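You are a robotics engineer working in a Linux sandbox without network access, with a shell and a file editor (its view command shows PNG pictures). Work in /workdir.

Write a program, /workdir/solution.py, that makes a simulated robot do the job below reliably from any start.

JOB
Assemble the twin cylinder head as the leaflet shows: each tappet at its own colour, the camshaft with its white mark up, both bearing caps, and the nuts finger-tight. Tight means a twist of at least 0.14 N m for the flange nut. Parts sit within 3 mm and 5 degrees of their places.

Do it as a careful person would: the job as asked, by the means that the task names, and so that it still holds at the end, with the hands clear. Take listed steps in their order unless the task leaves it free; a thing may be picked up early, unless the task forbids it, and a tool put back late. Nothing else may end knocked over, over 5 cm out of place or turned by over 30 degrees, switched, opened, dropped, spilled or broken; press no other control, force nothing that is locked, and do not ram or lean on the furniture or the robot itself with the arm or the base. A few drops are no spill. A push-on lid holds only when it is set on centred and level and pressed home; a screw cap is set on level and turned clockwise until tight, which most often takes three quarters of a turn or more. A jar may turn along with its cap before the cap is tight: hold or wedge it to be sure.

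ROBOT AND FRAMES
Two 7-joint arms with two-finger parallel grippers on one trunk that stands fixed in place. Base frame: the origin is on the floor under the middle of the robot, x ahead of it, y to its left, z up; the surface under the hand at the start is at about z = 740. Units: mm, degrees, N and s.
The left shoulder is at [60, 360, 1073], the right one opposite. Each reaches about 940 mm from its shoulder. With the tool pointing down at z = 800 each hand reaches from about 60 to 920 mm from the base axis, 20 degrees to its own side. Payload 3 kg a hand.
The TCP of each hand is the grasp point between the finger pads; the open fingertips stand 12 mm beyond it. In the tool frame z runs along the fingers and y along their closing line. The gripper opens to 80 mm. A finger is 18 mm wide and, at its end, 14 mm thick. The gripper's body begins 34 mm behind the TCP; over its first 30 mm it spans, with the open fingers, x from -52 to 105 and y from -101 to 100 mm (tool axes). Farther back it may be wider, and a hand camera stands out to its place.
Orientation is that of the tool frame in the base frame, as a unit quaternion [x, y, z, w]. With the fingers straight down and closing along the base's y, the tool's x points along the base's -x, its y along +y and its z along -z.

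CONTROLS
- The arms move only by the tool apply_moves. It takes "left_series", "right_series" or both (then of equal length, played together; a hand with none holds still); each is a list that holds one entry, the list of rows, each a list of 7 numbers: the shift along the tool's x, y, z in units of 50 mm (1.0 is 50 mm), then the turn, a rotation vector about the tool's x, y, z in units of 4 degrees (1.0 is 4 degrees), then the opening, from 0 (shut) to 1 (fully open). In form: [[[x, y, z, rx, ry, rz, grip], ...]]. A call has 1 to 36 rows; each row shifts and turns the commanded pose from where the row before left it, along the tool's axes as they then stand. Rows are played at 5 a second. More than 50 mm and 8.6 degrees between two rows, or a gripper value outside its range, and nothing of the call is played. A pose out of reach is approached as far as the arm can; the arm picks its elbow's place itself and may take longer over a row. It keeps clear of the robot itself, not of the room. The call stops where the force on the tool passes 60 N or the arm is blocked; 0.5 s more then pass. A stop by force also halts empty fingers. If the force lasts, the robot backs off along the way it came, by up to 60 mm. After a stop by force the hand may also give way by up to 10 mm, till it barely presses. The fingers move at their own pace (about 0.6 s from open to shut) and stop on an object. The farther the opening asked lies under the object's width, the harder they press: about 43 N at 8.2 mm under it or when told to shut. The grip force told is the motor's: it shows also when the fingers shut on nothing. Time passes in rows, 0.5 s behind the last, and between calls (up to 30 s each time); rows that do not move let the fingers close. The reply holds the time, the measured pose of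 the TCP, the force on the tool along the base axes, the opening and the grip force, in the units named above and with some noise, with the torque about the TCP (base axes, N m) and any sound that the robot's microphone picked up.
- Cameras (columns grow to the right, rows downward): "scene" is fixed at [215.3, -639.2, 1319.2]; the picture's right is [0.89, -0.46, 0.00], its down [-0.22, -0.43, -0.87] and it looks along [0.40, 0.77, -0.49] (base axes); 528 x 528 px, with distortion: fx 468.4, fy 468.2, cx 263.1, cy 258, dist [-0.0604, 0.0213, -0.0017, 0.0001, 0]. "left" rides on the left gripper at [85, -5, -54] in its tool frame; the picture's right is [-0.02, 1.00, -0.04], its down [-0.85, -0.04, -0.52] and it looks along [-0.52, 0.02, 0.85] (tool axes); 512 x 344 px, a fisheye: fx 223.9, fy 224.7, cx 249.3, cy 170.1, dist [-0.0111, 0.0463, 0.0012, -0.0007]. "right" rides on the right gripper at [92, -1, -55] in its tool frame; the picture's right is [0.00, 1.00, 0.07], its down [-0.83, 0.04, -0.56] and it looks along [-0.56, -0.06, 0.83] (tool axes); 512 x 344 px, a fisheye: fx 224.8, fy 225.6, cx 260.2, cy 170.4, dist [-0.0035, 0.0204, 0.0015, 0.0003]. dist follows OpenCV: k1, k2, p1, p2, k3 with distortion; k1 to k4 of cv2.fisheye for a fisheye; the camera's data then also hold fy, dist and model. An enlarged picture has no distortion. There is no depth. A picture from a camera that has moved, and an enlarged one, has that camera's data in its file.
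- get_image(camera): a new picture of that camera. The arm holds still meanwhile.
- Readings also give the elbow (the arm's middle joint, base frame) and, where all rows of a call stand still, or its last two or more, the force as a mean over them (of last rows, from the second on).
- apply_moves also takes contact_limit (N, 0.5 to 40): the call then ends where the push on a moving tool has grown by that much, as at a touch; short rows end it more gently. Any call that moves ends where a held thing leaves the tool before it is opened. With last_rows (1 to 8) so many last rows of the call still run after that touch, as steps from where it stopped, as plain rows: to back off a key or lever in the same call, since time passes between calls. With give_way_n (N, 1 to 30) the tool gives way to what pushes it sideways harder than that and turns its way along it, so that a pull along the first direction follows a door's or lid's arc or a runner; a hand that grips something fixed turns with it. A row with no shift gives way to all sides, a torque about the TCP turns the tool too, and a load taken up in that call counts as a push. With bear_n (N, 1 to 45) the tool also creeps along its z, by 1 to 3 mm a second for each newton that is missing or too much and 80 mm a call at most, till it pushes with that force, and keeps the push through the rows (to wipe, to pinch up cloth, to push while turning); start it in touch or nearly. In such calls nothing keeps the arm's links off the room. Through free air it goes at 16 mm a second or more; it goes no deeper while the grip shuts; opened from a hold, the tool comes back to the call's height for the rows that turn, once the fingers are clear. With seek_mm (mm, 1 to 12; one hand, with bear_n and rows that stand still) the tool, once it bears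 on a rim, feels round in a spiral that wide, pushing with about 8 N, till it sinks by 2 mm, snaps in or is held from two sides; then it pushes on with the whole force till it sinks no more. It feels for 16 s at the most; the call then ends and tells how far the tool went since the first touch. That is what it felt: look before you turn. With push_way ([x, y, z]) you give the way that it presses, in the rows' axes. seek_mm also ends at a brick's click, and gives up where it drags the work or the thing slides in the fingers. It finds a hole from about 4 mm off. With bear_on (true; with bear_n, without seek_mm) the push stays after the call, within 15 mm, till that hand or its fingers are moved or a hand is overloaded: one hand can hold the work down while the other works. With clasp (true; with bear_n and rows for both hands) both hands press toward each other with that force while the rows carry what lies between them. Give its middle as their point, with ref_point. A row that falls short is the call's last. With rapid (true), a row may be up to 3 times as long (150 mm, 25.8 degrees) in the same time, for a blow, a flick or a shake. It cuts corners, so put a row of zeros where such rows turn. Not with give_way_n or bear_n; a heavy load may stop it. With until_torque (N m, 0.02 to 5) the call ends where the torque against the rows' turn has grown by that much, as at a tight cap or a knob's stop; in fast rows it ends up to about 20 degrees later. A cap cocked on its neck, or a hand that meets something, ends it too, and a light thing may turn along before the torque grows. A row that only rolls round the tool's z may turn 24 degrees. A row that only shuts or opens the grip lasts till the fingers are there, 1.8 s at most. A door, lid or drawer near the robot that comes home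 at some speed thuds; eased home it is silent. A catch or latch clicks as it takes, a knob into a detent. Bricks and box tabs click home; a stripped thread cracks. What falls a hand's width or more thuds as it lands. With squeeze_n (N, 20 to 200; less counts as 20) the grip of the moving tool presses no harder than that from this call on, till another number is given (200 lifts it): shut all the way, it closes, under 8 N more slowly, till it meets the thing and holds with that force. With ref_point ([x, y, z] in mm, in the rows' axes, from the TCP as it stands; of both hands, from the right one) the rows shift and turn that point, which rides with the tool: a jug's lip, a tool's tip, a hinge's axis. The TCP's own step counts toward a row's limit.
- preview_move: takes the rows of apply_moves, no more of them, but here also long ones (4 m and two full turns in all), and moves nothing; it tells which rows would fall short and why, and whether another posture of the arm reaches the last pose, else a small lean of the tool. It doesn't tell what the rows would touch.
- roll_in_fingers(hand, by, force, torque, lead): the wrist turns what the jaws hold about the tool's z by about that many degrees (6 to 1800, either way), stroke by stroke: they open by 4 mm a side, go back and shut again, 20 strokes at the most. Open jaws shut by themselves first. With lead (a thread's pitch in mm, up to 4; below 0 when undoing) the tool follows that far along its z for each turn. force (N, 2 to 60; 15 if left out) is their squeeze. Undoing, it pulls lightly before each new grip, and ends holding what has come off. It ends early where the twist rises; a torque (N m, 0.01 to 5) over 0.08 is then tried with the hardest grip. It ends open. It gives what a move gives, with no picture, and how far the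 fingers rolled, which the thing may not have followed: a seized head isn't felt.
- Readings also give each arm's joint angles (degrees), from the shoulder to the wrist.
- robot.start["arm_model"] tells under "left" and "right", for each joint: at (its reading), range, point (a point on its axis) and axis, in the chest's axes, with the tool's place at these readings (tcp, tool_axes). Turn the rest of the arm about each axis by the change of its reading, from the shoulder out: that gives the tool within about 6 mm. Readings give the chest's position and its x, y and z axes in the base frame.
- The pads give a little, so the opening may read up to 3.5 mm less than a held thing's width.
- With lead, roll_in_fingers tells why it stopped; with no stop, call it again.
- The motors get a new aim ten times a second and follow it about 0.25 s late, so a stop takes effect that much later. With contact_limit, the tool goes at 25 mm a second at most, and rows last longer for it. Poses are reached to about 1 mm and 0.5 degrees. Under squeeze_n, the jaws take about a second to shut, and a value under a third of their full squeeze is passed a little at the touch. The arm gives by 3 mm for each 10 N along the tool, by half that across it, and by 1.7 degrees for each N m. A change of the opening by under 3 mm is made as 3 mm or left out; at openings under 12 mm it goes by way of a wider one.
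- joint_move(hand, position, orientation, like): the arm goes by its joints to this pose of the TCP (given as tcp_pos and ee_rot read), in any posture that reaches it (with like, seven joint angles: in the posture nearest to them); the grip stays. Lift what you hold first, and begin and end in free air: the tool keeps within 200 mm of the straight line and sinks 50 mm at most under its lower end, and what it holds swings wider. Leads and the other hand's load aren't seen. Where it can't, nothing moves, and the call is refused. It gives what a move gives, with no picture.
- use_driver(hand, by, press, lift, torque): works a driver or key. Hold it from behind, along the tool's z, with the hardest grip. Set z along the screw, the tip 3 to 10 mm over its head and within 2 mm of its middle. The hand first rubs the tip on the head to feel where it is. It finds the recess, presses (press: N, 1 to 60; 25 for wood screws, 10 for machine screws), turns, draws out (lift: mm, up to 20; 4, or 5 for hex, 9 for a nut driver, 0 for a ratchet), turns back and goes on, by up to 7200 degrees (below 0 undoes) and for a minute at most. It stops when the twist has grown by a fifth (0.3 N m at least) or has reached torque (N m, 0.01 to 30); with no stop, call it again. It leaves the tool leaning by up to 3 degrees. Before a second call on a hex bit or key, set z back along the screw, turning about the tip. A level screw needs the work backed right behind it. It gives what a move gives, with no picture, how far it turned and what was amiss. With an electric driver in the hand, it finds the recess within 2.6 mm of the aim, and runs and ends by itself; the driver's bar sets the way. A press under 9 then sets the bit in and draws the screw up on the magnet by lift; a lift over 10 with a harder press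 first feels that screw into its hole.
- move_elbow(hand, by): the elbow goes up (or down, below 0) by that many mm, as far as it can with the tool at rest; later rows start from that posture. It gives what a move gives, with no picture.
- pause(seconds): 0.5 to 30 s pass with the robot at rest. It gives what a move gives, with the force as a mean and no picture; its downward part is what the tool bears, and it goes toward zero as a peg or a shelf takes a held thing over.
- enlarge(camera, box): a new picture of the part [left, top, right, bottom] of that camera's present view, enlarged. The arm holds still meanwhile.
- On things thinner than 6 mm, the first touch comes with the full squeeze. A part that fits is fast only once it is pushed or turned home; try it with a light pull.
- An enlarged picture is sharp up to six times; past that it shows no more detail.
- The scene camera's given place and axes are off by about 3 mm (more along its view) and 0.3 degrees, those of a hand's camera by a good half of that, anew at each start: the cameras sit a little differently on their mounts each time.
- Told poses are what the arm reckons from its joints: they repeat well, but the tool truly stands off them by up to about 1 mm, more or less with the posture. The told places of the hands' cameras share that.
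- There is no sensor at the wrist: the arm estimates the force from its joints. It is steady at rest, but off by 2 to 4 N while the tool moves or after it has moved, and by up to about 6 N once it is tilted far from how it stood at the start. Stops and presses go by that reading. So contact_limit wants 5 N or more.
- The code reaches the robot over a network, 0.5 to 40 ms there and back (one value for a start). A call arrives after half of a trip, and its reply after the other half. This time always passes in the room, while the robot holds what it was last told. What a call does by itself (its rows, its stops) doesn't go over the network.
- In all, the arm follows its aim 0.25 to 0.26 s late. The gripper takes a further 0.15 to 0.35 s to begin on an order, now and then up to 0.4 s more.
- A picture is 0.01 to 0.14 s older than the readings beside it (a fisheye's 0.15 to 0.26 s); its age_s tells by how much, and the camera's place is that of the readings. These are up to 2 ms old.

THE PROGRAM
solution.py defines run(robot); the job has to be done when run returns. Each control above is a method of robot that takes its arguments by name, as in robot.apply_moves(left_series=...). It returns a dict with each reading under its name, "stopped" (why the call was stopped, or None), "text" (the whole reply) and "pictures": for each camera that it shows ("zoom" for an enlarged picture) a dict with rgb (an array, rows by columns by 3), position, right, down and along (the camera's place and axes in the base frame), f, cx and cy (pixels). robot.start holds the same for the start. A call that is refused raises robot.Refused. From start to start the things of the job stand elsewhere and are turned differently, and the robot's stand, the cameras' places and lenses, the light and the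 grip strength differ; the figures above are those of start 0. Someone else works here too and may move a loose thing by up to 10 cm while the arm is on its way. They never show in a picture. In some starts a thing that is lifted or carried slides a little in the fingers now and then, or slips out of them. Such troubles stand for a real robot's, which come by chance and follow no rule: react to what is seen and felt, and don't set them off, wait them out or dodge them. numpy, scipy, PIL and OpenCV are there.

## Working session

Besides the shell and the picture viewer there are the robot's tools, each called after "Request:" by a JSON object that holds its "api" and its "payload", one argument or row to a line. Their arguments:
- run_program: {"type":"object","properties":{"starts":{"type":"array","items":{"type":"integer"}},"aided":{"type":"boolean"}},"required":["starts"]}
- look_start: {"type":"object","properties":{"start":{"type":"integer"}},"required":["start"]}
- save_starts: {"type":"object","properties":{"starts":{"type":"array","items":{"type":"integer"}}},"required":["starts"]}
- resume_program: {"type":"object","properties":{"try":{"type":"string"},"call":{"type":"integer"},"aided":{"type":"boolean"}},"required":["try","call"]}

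Start 0 reads:
time_s: 0.0
left_tcp_pos: [555.0, 244.5, 1053.6]
left_ee_rot: [0.0, 1.0, 0.0, 0.0]
left_contact_force: [0.0, 0.0, 0.0]
left_wrist_torque: [0.0, 0.0, 0.0]
left_finger_gap: 80.1
left_finger_force: 0.0
left_joint angles: [7.7, -5.6, 5.3, 127.8, 0.6, 57.8, 12.7]
left_elbow: [109.9, 346.2, 1394.9]
right_tcp_pos: [594.3, -225.4, 1138.6]
right_ee_rot: [-0.001, 1.0, -0.001, -0.001]
right_contact_force: [0.0, 0.0, 0.0]
right_wrist_torque: [0.0, 0.0, 0.0]
right_finger_gap: 80.1
right_finger_force: 0.0
right_joint angles: [9.2, -1.7, 4.9, 110.5, 0.1, 71.3, 14.0]
right_elbow: [131.1, -341.0, 1391.0]
chest position: [-0.1, 0.1, 1073.0]
chest axes: [[1.0, 0.0003, 0.0], [-0.0003, 1.0, 0.0], [0.0, 0.0, 1.0]]
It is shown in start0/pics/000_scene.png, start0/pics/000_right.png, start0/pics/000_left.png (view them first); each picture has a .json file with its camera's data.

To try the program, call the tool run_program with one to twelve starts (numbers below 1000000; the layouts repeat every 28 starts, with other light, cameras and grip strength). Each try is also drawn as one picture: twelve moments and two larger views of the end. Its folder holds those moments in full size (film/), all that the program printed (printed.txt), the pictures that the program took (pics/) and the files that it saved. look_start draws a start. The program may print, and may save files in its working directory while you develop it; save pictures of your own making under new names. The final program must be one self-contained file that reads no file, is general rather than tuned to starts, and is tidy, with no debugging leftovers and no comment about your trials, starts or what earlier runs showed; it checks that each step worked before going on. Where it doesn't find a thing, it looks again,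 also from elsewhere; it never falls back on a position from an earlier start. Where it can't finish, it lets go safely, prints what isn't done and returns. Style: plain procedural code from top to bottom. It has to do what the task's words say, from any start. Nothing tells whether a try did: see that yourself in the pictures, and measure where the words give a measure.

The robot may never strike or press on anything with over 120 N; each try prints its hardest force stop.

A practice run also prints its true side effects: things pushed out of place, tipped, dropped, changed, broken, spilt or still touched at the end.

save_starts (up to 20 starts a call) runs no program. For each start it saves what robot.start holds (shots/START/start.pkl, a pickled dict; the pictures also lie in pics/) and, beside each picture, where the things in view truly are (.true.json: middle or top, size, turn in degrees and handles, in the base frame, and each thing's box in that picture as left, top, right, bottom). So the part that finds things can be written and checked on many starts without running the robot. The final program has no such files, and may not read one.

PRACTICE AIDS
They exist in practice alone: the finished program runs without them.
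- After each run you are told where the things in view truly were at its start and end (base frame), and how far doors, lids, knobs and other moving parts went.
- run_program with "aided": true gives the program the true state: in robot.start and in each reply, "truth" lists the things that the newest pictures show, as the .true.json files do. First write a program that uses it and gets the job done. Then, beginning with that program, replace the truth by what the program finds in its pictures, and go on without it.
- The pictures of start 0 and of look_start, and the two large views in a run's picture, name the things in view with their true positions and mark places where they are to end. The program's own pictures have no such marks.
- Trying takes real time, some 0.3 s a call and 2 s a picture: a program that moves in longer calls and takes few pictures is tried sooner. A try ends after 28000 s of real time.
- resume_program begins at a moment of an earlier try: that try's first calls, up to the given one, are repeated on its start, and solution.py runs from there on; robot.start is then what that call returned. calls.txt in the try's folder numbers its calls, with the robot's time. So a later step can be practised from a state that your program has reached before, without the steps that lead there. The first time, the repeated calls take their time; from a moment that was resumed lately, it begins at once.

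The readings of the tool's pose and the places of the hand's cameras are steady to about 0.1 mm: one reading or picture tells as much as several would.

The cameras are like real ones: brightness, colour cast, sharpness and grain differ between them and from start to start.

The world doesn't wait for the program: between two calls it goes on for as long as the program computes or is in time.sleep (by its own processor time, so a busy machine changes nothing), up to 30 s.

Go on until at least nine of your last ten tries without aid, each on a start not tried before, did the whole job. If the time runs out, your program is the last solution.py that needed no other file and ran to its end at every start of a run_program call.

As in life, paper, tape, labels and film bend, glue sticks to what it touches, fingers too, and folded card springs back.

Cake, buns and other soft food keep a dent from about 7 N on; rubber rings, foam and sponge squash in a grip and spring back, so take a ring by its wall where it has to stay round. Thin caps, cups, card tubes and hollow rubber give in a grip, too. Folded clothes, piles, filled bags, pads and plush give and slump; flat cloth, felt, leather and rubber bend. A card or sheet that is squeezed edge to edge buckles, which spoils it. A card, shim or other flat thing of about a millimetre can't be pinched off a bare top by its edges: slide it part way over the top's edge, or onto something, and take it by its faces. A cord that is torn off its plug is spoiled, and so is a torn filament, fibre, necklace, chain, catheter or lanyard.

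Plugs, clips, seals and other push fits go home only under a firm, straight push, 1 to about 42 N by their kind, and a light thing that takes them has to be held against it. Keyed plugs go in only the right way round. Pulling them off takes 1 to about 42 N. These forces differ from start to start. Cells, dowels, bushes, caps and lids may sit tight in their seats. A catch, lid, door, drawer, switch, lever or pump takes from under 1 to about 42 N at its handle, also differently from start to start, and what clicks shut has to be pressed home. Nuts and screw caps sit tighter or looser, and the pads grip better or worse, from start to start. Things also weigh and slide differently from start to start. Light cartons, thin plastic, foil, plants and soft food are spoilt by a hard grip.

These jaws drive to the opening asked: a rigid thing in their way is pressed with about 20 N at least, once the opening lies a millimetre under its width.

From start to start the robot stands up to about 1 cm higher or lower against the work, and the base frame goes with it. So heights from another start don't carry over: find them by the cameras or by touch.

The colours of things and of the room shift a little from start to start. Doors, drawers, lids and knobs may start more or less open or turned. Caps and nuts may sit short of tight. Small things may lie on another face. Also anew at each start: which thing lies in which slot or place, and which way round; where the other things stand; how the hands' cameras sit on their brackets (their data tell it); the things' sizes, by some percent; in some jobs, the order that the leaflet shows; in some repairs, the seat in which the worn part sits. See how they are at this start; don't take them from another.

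```bash
cd /workdir; ls -laR . | head -50; cat start0/pics/*.json; nproc; python3 -V
```

```text
.:
total 16
drwxr-xr-x  4 agent agent 4096 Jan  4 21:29 .
drwxr-xr-x 22 root  root  4096 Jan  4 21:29 ..
drwxr-xr-x  2 agent agent 4096 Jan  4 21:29 pics
drwxr-xr-x  3 agent agent 4096 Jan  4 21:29 start0

./pics:
total 8
drwxr-xr-x 2 agent agent 4096 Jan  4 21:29 .
drwxr-xr-x 4 agent agent 4096 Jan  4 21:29 ..

./start0:
total 12
drwxr-xr-x 3 agent agent 4096 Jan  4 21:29 .
drwxr-xr-x 4 agent agent 4096 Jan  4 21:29 ..
drwxr-xr-x 2 agent agent 4096 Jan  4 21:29 pics

./start0/pics:
total 864
drwxr-xr-x 2 agent agent   4096 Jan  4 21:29 .
drwxr-xr-x 3 agent agent   4096 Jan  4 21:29 ..
-rw-r--r-- 1 agent agent    273 Jan  1  1970 000_left.json
-rw-r--r-- 1 agent agent 239091 Jan  1  1970 000_left.png
-rw-r--r-- 1 agent agent    275 Jan  1  1970 000_right.json
-rw-r--r-- 1 agent agent 214826 Jan  1  1970 000_right.png
-rw-r--r-- 1 agent agent    275 Jan  1  1970 000_scene.json
-rw-r--r-- 1 agent agent 404666 Jan  1  1970 000_scene.png
{"position": [470.2, 240.1, 1107.4], "right": [0.0242, 0.9988, 0.0432], "down": [0.8521, -0.0431, 0.5216], "along": [0.5228, 0.0242, -0.8521], "f": 223.9, "cx": 249.3, "cy": 170.1, "fy": 224.7, "dist": [-0.0111, 0.0463, 0.0012, -0.0007], "model": "fisheye", "age_s": 0.197}{"position": [502.8, -227.8, 1194.4], "right": [-0.0025, 0.9973, -0.0729], "down": [0.8295, 0.0427, 0.5568], "along": [0.5585, -0.0591, -0.8274], "f": 224.8, "cx": 260.2, "cy": 170.4, "fy": 225.6, "dist": [-0.0035, 0.0204, 0.0015, 0.0003], "model": "fisheye", "age_s": 0.196}{"position": [215.3, -639.2, 1319.2], "right": [0.8875, -0.4608, 0.0], "down": [-0.2247, -0.4329, -0.873], "along": [0.4023, 0.7748, -0.4877], "f": 468.4, "cx": 263.1, "cy": 258.0, "fy": 468.2, "dist": [-0.0604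, 0.0213, -0.0017, 0.0001, 0], "model": "radial", "age_s": 0.071}2
Python 3.13.15
```

View /workdir/start0/pics/000_scene.png

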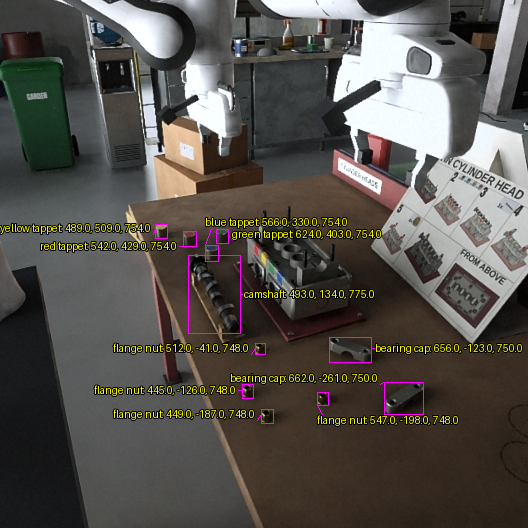

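View /workdir/start0/pics/000_right.png

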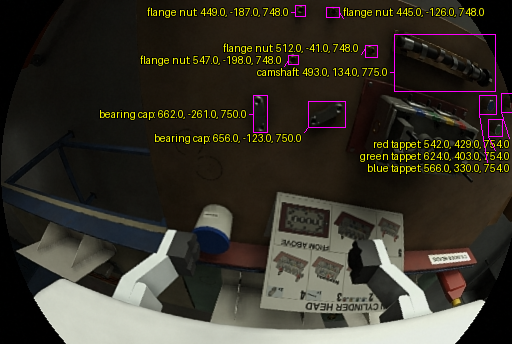

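View /workdir/start0/pics/000_left.png

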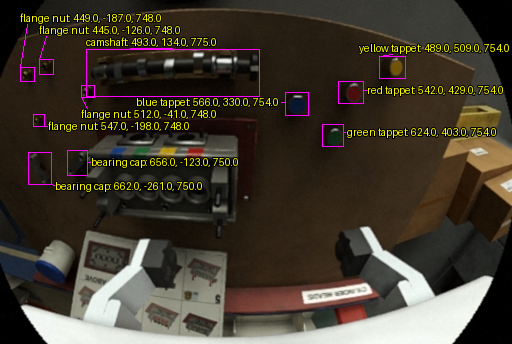

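Request:
{"api": "save_starts", "payload": {
  "starts": [0,1,2,3,4,5,6,7,8,9,10,11,12,13]
}}

```text
shots/0: start.pkl, pics/000_scene.true.json, pics/000_right.true.json, pics/000_left.true.json
shots/1: start.pkl, pics/000_scene.true.json, pics/000_right.true.json, pics/000_left.true.json
shots/2: start.pkl, pics/000_scene.true.json, pics/000_right.true.json, pics/000_left.true.json
shots/3: start.pkl, pics/000_scene.true.json, pics/000_right.true.json, pics/000_left.true.json
shots/4: start.pkl, pics/000_scene.true.json, pics/000_right.true.json, pics/000_left.true.json
shots/5: start.pkl, pics/000_scene.true.json, pics/000_right.true.json, pics/000_left.true.json
shots/6: start.pkl, pics/000_scene.true.json, pics/000_right.true.json, pics/000_left.true.json
shots/7: start.pkl, pics/000_scene.true.json, pics/000_right.true.json, pics/000_left.true.json
shots/8: start.pkl, pics/000_scene.true.json, pics/000_right.true.json, pics/000_left.true.json
shots/9: start.pkl, pics/000_scene.true.json, pics/000_right.true.json, pics/000_left.true.json
shots/10: start.pkl, pics/000_scene.true.json, pics/000_right.true.json, pics/000_left.true.json
shots/11: start.pkl, pics/000_scene.true.json, pics/000_right.true.json, pics/000_left.true.json
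shots/12: start.pkl, pics/000_scene.true.json, pics/000_right.true.json, pics/000_left.true.json
shots/13: start.pkl, pics/000_scene.true.json, pics/000_right.true.json, pics/000_left.true.json
```

Request:
{"api": "look_start", "payload": {
  "start": 1
}}

```text
time_s: 0.0
left_tcp_pos: [528.0, 289.2, 1075.2]
left_ee_rot: [0.0, 1.0, 0.0, 0.0]
left_contact_force: [0.0, 0.0, 0.0]
left_wrist_torque: [0.0, 0.0, 0.0]
left_finger_gap: 79.9
left_finger_force: 0.1
left_joint angles: [2.4, -12.8, 5.9, 132.2, 1.5, 60.6, 7.4]
left_elbow: [69.1, 350.9, 1398.9]
right_tcp_pos: [528.4, -178.0, 1050.7]
right_ee_rot: [0.001, 1.0, 0.0, 0.001]
right_contact_force: [0.0, 0.0, 0.0]
right_wrist_torque: [0.0, 0.0, 0.0]
right_finger_gap: 79.9
right_finger_force: 0.0
right_joint angles: [15.6, -6.4, 5.5, 129.2, 0.8, 57.1, 20.7]
right_elbow: [103.1, -340.0, 1395.8]
chest position: [-0.0, 0.0, 1073.1]
chest axes: [[1.0, -0.0002, 0.0], [0.0002, 1.0, 0.0], [0.0, 0.0, 1.0]]
pictures: runs/002_start1/pics/000_scene.png, runs/002_start1/pics/000_right.png, runs/002_start1/pics/000_left.png
```

```bash
cd /workdir; cat shots/0/pics/000_scene.true.json; echo; cat shots/1/pics/000_scene.true.json; echo; python3 -c "
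import pickle
d=pickle.load(open('shots/0/start.pkl','rb'))
for k,v in d.items():
    if k=='pictures':
        for c,p in v.items(): print(c,{a:(b.shape if a=='rgb' else b) for a,b in p.items()})
    else: print(k,':',v)
"; pip list 2>/dev/null; free -g
```

```text
{"time_s": 0.0, "things": [{"name": "red tappet", "centre": [542.0, 429.0, 754.0], "size": [31.0, 31.0, 27.0], "yaw": 46.0, "tilt": 0, "foot_top_z": [740.0, 767.0], "box": [183, 231, 196, 246]}, {"name": "yellow tappet", "centre": [489.0, 509.0, 754.0], "size": [31.0, 31.0, 27.0], "yaw": -53.0, "tilt": 0, "foot_top_z": [740.0, 767.0], "box": [155, 224, 167, 238]}, {"name": "green tappet", "centre": [624.0, 403.0, 754.0], "size": [31.0, 31.0, 27.0], "yaw": 122.0, "tilt": 0, "foot_top_z": [740.0, 767.0], "box": [216, 229, 228, 243]}, {"name": "blue tappet", "centre": [566.0, 330.0, 754.0], "size": [31.0, 31.0, 27.0], "yaw": -146.0, "tilt": 0, "foot_top_z": [740.0, 767.0], "box": [205, 245, 218, 261]}, {"name": "camshaft", "centre": [493.0, 134.0, 775.0], "size": [263.0, 44.0, 44.0], "yaw": -95.0, "tilt": 0, "foot_top_z": [753.0, 797.0], "box": [188, 255, 240, 333]}, {"name": "bearing cap", "centre": [656.0, -123.0, 750.0], "size": [21.0, 79.0, 19.0], "yaw": -148.0, "tilt": 0, "foot_top_z": [740.0, 759.0], "box": [329, 337, 371, 362]}, {"name": "bearing cap", "centre": [662.0, -261.0, 750.0], "size": [21.0, 79.0, 19.0], "yaw": 98.0, "tilt": 0, "foot_top_z": [740.0, 759.0], "box": [384, 382, 423, 414]}, {"name": "flange nut", "centre": [445.0, -126.0, 748.0], "size": [18.0, 18.0, 15.0], "yaw": -157.0, "tilt": 0, "foot_top_z": [740.0, 755.0], "box": [242, 384, 253, 398]}, {"name": "flange nut", "centre": [449.0, -187.0, 748.0], "size": [18.0, 18.0, 15.0], "yaw": 12.0, "tilt": 0, "foot_top_z": [740.0, 755.0], "box":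 [261, 409, 273, 423]}, {"name": "flange nut", "centre": [512.0, -41.0, 748.0], "size": [18.0, 18.0, 15.0], "yaw": 15.0, "tilt": 0, "foot_top_z": [740.0, 755.0], "box": [255, 343, 265, 354]}, {"name": "flange nut", "centre": [547.0, -198.0, 748.0], "size": [18.0, 18.0, 15.0], "yaw": 101.0, "tilt": 0, "foot_top_z": [740.0, 755.0], "box": [317, 392, 328, 405]}]}
{"time_s": 0.0, "things": [{"name": "red tappet", "centre": [436.0, 366.0, 745.0], "size": [30.0, 30.0, 26.0], "yaw": 84.0, "tilt": 0, "foot_top_z": [732.0, 758.0], "box": [171, 279, 183, 292]}, {"name": "yellow tappet", "centre": [673.0, 397.0, 745.0], "size": [30.0, 30.0, 26.0], "yaw": -89.0, "tilt": 0, "foot_top_z": [732.0, 758.0]}, {"name": "green tappet", "centre": [400.0, 323.0, 745.0], "size": [30.0, 30.0, 26.0], "yaw": -118.0, "tilt": 0, "foot_top_z": [732.0, 758.0], "box": [157, 284, 170, 298]}, {"name": "blue tappet", "centre": [545.0, 350.0, 745.0], "size": [30.0, 30.0, 26.0], "yaw": 39.0, "tilt": 0, "foot_top_z": [732.0, 758.0], "box": [215, 278, 228, 291]}, {"name": "camshaft", "centre": [512.0, 112.0, 765.0], "size": [251.0, 42.0, 42.0], "yaw": -79.0, "tilt": 0, "foot_top_z": [744.0, 786.0], "box": [196, 283, 255, 338]}, {"name": "bearing cap", "centre": [792.0, -85.0, 741.0], "size": [20.0, 76.0, 18.0], "yaw": 174.0, "tilt": 0, "foot_top_z": [732.0, 750.0], "box": [386, 337, 411, 363]}, {"name": "bearing cap", "centre": [783.0, -209.0, 741.0], "size": [20.0, 76.0, 18.0], "yaw": 175.0, "tilt": 0, "foot_top_z": [732.0, 750.0], "box": [418, 367, 450, 401]}, {"name": "flange nut", "centre": [612.0, -113.0, 739.0], "size": [18.0, 18.0, 14.0], "yaw": 25.0, "tilt": 0, "foot_top_z": [732.0, 746.0], "box": [303, 361, 314, 373]}, {"name": "flange nut", "centre": [640.0, -161.0, 739.0], "size": [18.0, 18.0, 14.0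], "yaw": -3.0, "tilt": 0, "foot_top_z": [732.0, 746.0], "box": [330, 373, 341, 386]}, {"name": "flange nut", "centre": [625.0, -81.0, 739.0], "size": [18.0, 18.0, 14.0], "yaw": 162.0, "tilt": 0, "foot_top_z": [732.0, 746.0], "box": [303, 353, 314, 363]}, {"name": "flange nut", "centre": [687.0, -242.0, 739.0], "size": [18.0, 18.0, 14.0], "yaw": -168.0, "tilt": 0, "foot_top_z": [732.0, 746.0], "box": [380, 396, 393, 410]}]}
stopped : None
text : time_s: 0.0
left_tcp_pos: [555.0, 244.5, 1053.6]
left_ee_rot: [0.0, 1.0, 0.0, 0.0]
left_contact_force: [0.0, 0.0, 0.0]
left_wrist_torque: [0.0, 0.0, 0.0]
left_finger_gap: 80.1
left_finger_force: 0.0
left_joint angles: [7.7, -5.6, 5.3, 127.8, 0.6, 57.8, 12.7]
left_elbow: [109.9, 346.2, 1394.9]
right_tcp_pos: [594.3, -225.4, 1138.6]
right_ee_rot: [-0.001, 1.0, -0.001, -0.001]
right_contact_force: [0.0, 0.0, 0.0]
right_wrist_torque: [0.0, 0.0, 0.0]
right_finger_gap: 80.1
right_finger_force: 0.0
right_joint angles: [9.2, -1.7, 4.9, 110.5, 0.1, 71.3, 14.0]
right_elbow: [131.1, -341.0, 1391.0]
chest position: [-0.1, 0.1, 1073.0]
chest axes: [[1.0, 0.0003, 0.0], [-0.0003, 1.0, 0.0], [0.0, 0.0, 1.0]]
time_s : 0.0
left_tcp_pos : [555.0, 244.5, 1053.6]
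left_ee_rot : [0.0, 1.0, 0.0, 0.0]
left_contact_force : [0.0, 0.0, 0.0]
left_wrist_torque : [0.0, 0.0, 0.0]
left_finger_gap : 80.1
left_finger_force : 0.0
left_joint angles : [7.7, -5.6, 5.3, 127.8, 0.6, 57.8, 12.7]
left_elbow : [109.9, 346.2, 1394.9]
right_tcp_pos : [594.3, -225.4, 1138.6]
right_ee_rot : [-0.001, 1.0, -0.001, -0.001]
right_contact_force : [0.0, 0.0, 0.0]
right_wrist_torque : [0.0, 0.0, 0.0]
right_finger_gap : 80.1
right_finger_force : 0.0
right_joint angles : [9.2, -1.7, 4.9, 110.5, 0.1, 71.3, 14.0]
right_elbow : [131.1, -341.0, 1391.0]
chest position : [-0.1, 0.1, 1073.0]
chest axes : [[1.0, 0.0003, 0.0], [-0.0003, 1.0, 0.0], [0.0, 0.0, 1.0]]
scene {'position': array([ 215.3, -639.2, 1319.2]), 'right': array([ 0.8875, -0.4608,  0.    ]), 'down': array([-0.2247, -0.4329, -0.873 ]), 'along': array([ 0.4023,  0.7748, -0.4877]), 'f': 468.4, 'cx': 263.1, 'cy': 258.0, 'fy': 468.2, 'dist': array([-0.0604,  0.0213, -0.0017,  0.0001,  0.    ]), 'model': 'radial', 'age_s': 0.071, 'rgb': (528, 528, 3)}
right {'position': array([ 502.8, -227.8, 1194.4]), 'right': array([-0.0025,  0.9973, -0.0729]), 'down': array([0.8295, 0.0427, 0.5568]), 'along': array([ 0.5585, -0.0591, -0.8274]), 'f': 224.8, 'cx': 260.2, 'cy': 170.4, 'fy': 225.6, 'dist': array([-0.0035,  0.0204,  0.0015,  0.0003]), 'model': 'fisheye', 'age_s': 0.196, 'rgb': (344, 512, 3)}
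left {'position': array([ 470.2,  240.1, 1107.4]), 'right': array([0.0242, 0.9988, 0.0432]), 'down': array([ 0.8521, -0.0431,  0.5216]), 'along': array([ 0.5228,  0.0242, -0.8521]), 'f': 223.9, 'cx': 249.3, 'cy': 170.1, 'fy': 224.7, 'dist': array([-0.0111,  0.0463,  0.0012, -0.0007]), 'model': 'fisheye', 'age_s': 0.197, 'rgb': (344, 512, 3)}
arm_model : {'left': {'at': [7.73, -5.56, 5.31, 127.76, 0.63, 57.81, 12.7], 'range': [[-164.0, 164.0], [-99.0, 99.0], [-164.0, 164.0], [6.0, 174.0], [-164.0, 164.0], [-33.0, 179.0], [-209.0, 119.0]], 'point': [[60.0, 360.0, 0.0], [60.0, 360.0, 0.0], [29.6, 364.1, 314.5], [109.6, 345.6, 322.5], [469.3, 263.6, 187.6], [469.3, 263.6, 187.6], [555.1, 244.3, 80.5]], 'axis': [[0.0, 0.0, -1.0], [0.1346, 0.9909, 0.0], [0.0961, -0.013, -0.9953], [0.2252, 0.9743, 0.009], [-0.8254, 0.1859, 0.5331], [0.2196, 0.9756, -0.0003], [0.0005, 0.0002, 1.0]], 'slides': [False, False, False, False, False, False, False], 'tcp': [555.0, 244.3, -19.5], 'tool_axes': [[-1.0, -0.0002, 0.0005], [-0.0002, 1.0, -0.0002], [-0.0005, -0.0002, -1.0]]}, 'right': {'at': [9.17, -1.7, 4.89, 110.46, 0.12, 71.34, 13.96], 'range': [[-164.0, 164.0], [-99.0, 99.0], [-164.0, 164.0], [6.0, 174.0], [-164.0, 164.0], [-33.0, 179.0], [-209.0, 119.0]], 'point': [[60.0, -360.0, 0.0], [60.0, -360.0, 0.0], [50.8, -361.5, 315.9], [130.7, -341.5, 318.3], [509.2, -246.8, 272.9], [509.2, -246.8, 272.9], [594.4, -225.6, 165.7]], 'axis': [[0.0, 0.0, 1.0], [-0.1593, 0.9872, 0.0], [-0.0293, -0.0047, 0.9996], [-0.2428, 0.9701, -0.0025], [0.9187, 0.2291, -0.3217], [-0.2422, 0.9702, -0.0006], [-0.0016, -0.001, -1.0]], 'slides': [False, False, False, False, False, False, False], 'tcp': [594.3, -225.7, 65.7], 'tool_axes': [[-1.0, -0.001, 0.0016], [-0.001, 1.0, -0.001], [-0.0016, -0.001, -1.0]]}}
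               total        used        free      shared  buff/cache   available
Mem:               3           0           3           0           0           3
Swap:              0           0           0
```

View /workdir/runs/002_start1/pics/000_scene.png

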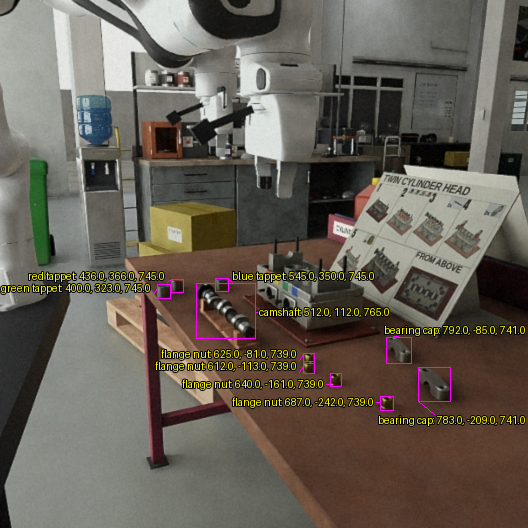

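```bash
cd /workdir; mkdir -p w; cat > w/mont.py <<'E'
import sys
from PIL import Image
def mont(files,out,cols,scale=1.0):
    ims=[Image.open(f).convert('RGB') for f in files]
    w=int(max(i.width for i in ims)*scale);h=int(max(i.height for i in ims)*scale)
    rows=(len(ims)+cols-1)//cols
    M=Image.new('RGB',(w*cols,h*rows))
    for k,i in enumerate(ims):
        M.paste(i.resize((int(i.width*scale),int(i.height*scale)),Image.LANCZOS),((k%cols)*w,(k//cols)*h))
    M.save(out)
if __name__=='__main__':
    mont(sys.argv[4:],sys.argv[1],int(sys.argv[2]),float(sys.argv[3]))
E
python3 w/mont.py w/m.png 4 0.9 shots/{2,3,4,5,6,7,8,9,10,11,12,13}/pics/000_scene.png
cat > solution.py <<'E'
def run(robot):
    print(robot.start.get('truth'))
    for box in ([330,160,510,340],[350,180,440,270],[420,180,510,270],[335,235,425,325],[395,245,485,335],[240,225,370,355],[185,265,265,345],[375,325,460,410],[295,345,345,395],[150,265,195,310]):
        r=robot.enlarge(camera='scene',box=box)
    print(r['text'])
    print({k:v for k,v in r['pictures']['zoom'].items() if k!='rgb'}, r['pictures']['zoom']['rgb'].shape)
    print(r.keys())
E
```

```text
(no output)
```

Request:
{"api": "run_program", "payload": {
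  "starts": [1],
  "aided": true
}}

```text
start 1: the program ran to its end; ended at 0 s after 10 calls; force stops 0; side effects: none; picture: runs/003_start1/film.png
truly, at the start (base frame, mm): red tappet middle [436.0, 366.0, 745.0], turned 84.0 degrees; yellow tappet middle [673.0, 397.0, 745.0], turned -89.0 degrees; green tappet middle [400.0, 323.0, 745.0], turned -118.0 degrees; blue tappet middle [545.0, 350.0, 745.0], turned 39.0 degrees; camshaft middle [512.0, 112.0, 765.0], turned -79.0 degrees; bearing cap middle [792.0, -85.0, 741.0], turned 174.0 degrees; bearing cap middle [783.0, -209.0, 741.0], turned 175.0 degrees; flange nut middle [612.0, -113.0, 739.0], turned 25.0 degrees; flange nut middle [640.0, -161.0, 739.0], turned -3.0 degrees; flange nut middle [625.0, -81.0, 739.0], turned 162.0 degrees; flange nut middle [687.0, -242.0, 739.0], turned -168.0 degrees
truly, at the end (base frame, mm): red tappet middle [436.0, 366.0, 745.0], turned 84.0 degrees; yellow tappet middle [673.0, 397.0, 745.0], turned -89.0 degrees; green tappet middle [400.0, 323.0, 745.0], turned -118.0 degrees; blue tappet middle [545.0, 350.0, 745.0], turned 39.0 degrees; camshaft middle [512.0, 112.0, 765.0], turned -79.0 degrees; bearing cap middle [792.0, -85.0, 741.0], turned 174.0 degrees; bearing cap middle [783.0, -209.0, 741.0], turned 175.0 degrees; flange nut middle [612.0, -113.0, 739.0], turned 25.0 degrees; flange nut middle [640.0, -161.0, 739.0], turned -3.0 degrees; flange nut middle [625.0, -81.0, 739.0], turned 162.0 degrees; flange nut middle [687.0, -242.0, 739.0], turned -168.0 degrees
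[{'name': 'red tappet', 'centre': [436.0, 366.0, 745.0], 'size': [30.0, 30.0, 26.0], 'yaw': 84.0, 'tilt': 0, 'foot_top_z': [732.0, 758.0]}, {'name': 'yellow tappet', 'centre': [673.0, 397.0, 745.0], 'size': [30.0, 30.0, 26.0], 'yaw': -89.0, 'tilt': 0, 'foot_top_z': [732.0, 758.0]}, {'name': 'green tappet', 'centre': [400.0, 323.0, 745.0], 'size': [30.0, 30.0, 26.0], 'yaw': -118.0, 'tilt': 0, 'foot_top_z': [732.0, 758.0]}, {'name': 'blue tappet', 'centre': [545.0, 350.0, 745.0], 'size': [30.0, 30.0, 26.0], 'yaw': 39.0, 'tilt': 0, 'foot_top_z': [732.0, 758.0]}, {'name': 'camshaft', 'centre': [512.0, 112.0, 765.0], 'size': [251.0, 42.0, 42.0], 'yaw': -79.0, 'tilt': 0, 'foot_top_z': [744.0, 786.0]}, {'name': 'bearing cap', 'centre': [792.0, -85.0, 741.0], 'size': [20.0, 76.0, 18.0], 'yaw': 174.0, 'tilt': 0, 'foot_top_z': [732.0, 750.0]}, {'name': 'bearing cap', 'centre': [783.0, -209.0, 741.0], 'size': [20.0, 76.0, 18.0], 'yaw': 175.0, 'tilt': 0, 'foot_top_z': [732.0, 750.0]}, {'name': 'flange nut', 'centre': [612.0, -113.0, 739.0], 'size': [18.0, 18.0, 14.0], 'yaw': 25.0, 'tilt': 0, 'foot_top_z': [732.0, 746.0]}, {'name': 'flange nut', 'centre': [640.0, -161.0, 739.0], 'size': [18.0, 18.0, 14.0], 'yaw': -3.0, 'tilt': 0, 'foot_top_z': [732.0, 746.0]}, {'name': 'flange nut', 'centre': [625.0, -81.0, 739.0], 'size': [18.0, 18.0, 14.0], 'yaw': 162.0, 'tilt': 0, 'foot_top_z': [732.0, 746.0]}, {'name': 'flange nut', 'centre': [687.0, -242.0, 739.0], 'size': [18.0, 18.0, 14.0], 'yaw': -168.0, 'tilt': 0, 'foot_top_z': [732.0, 746.0]}]
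11.72 times; it has an f, cx and cy of its own
{'position': array([ 354. , -820. , 1122.2]), 'right': array([ 0.9748, -0.2231,  0.    ]), 'down': array([-0.0617, -0.2695, -0.961 ]), 'along': array([ 0.2144,  0.9368, -0.2764]), 'f': 5800.9, 'cx': 1154.7, 'cy': 86.9, 'age_s': 0.085} (528, 528, 3)
dict_keys(['stopped', 'text', '11.72 times; it has an f, cx and cy of its own', 'truth', 'pictures'])
```

View /workdir/w/m.png

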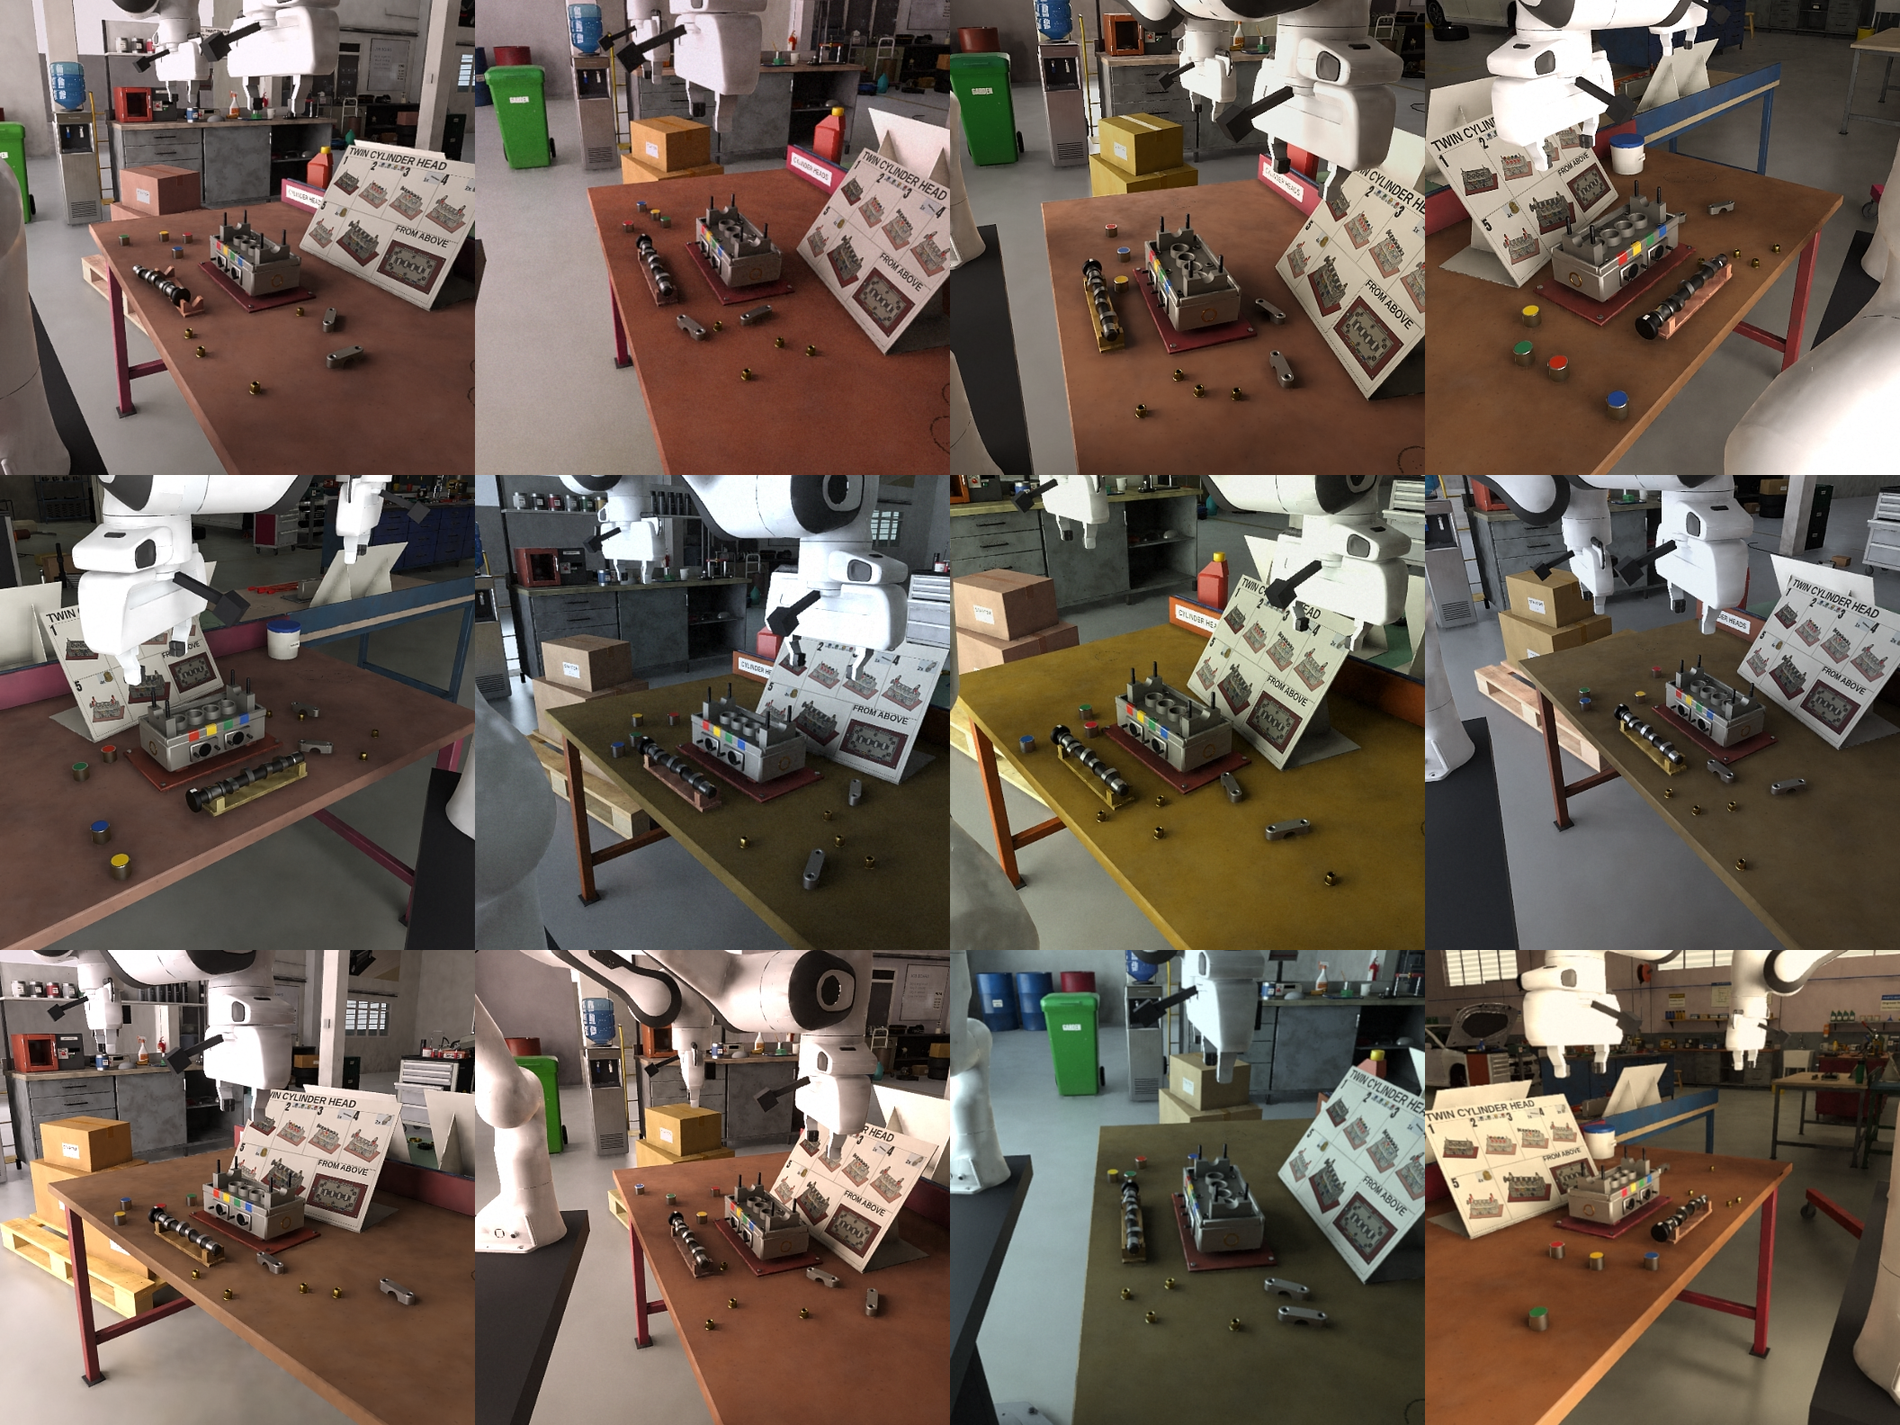

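```bash
cd /workdir; ls runs/003_start1 runs/003_start1/pics; python3 w/mont.py w/m.png 3 1.2 $(ls runs/003_start1/pics/*zoom*.png | head -6);  python3 w/mont.py w/m2.png 2 1.2 $(ls runs/003_start1/pics/*zoom*.png | tail -4)
```

```text
runs/003_start1:
calls.txt
film
film.png
pics
printed.txt
solution.py

runs/003_start1/pics:
000_left.json
000_left.png
000_right.json
000_right.png
000_scene.json
000_scene.png
001_zoom.json
001_zoom.png
002_zoom.json
002_zoom.png
003_zoom.json
003_zoom.png
004_zoom.json
004_zoom.png
005_zoom.json
005_zoom.png
006_zoom.json
006_zoom.png
007_zoom.json
007_zoom.png
008_zoom.json
008_zoom.png
009_zoom.json
009_zoom.png
010_zoom.json
010_zoom.png
```

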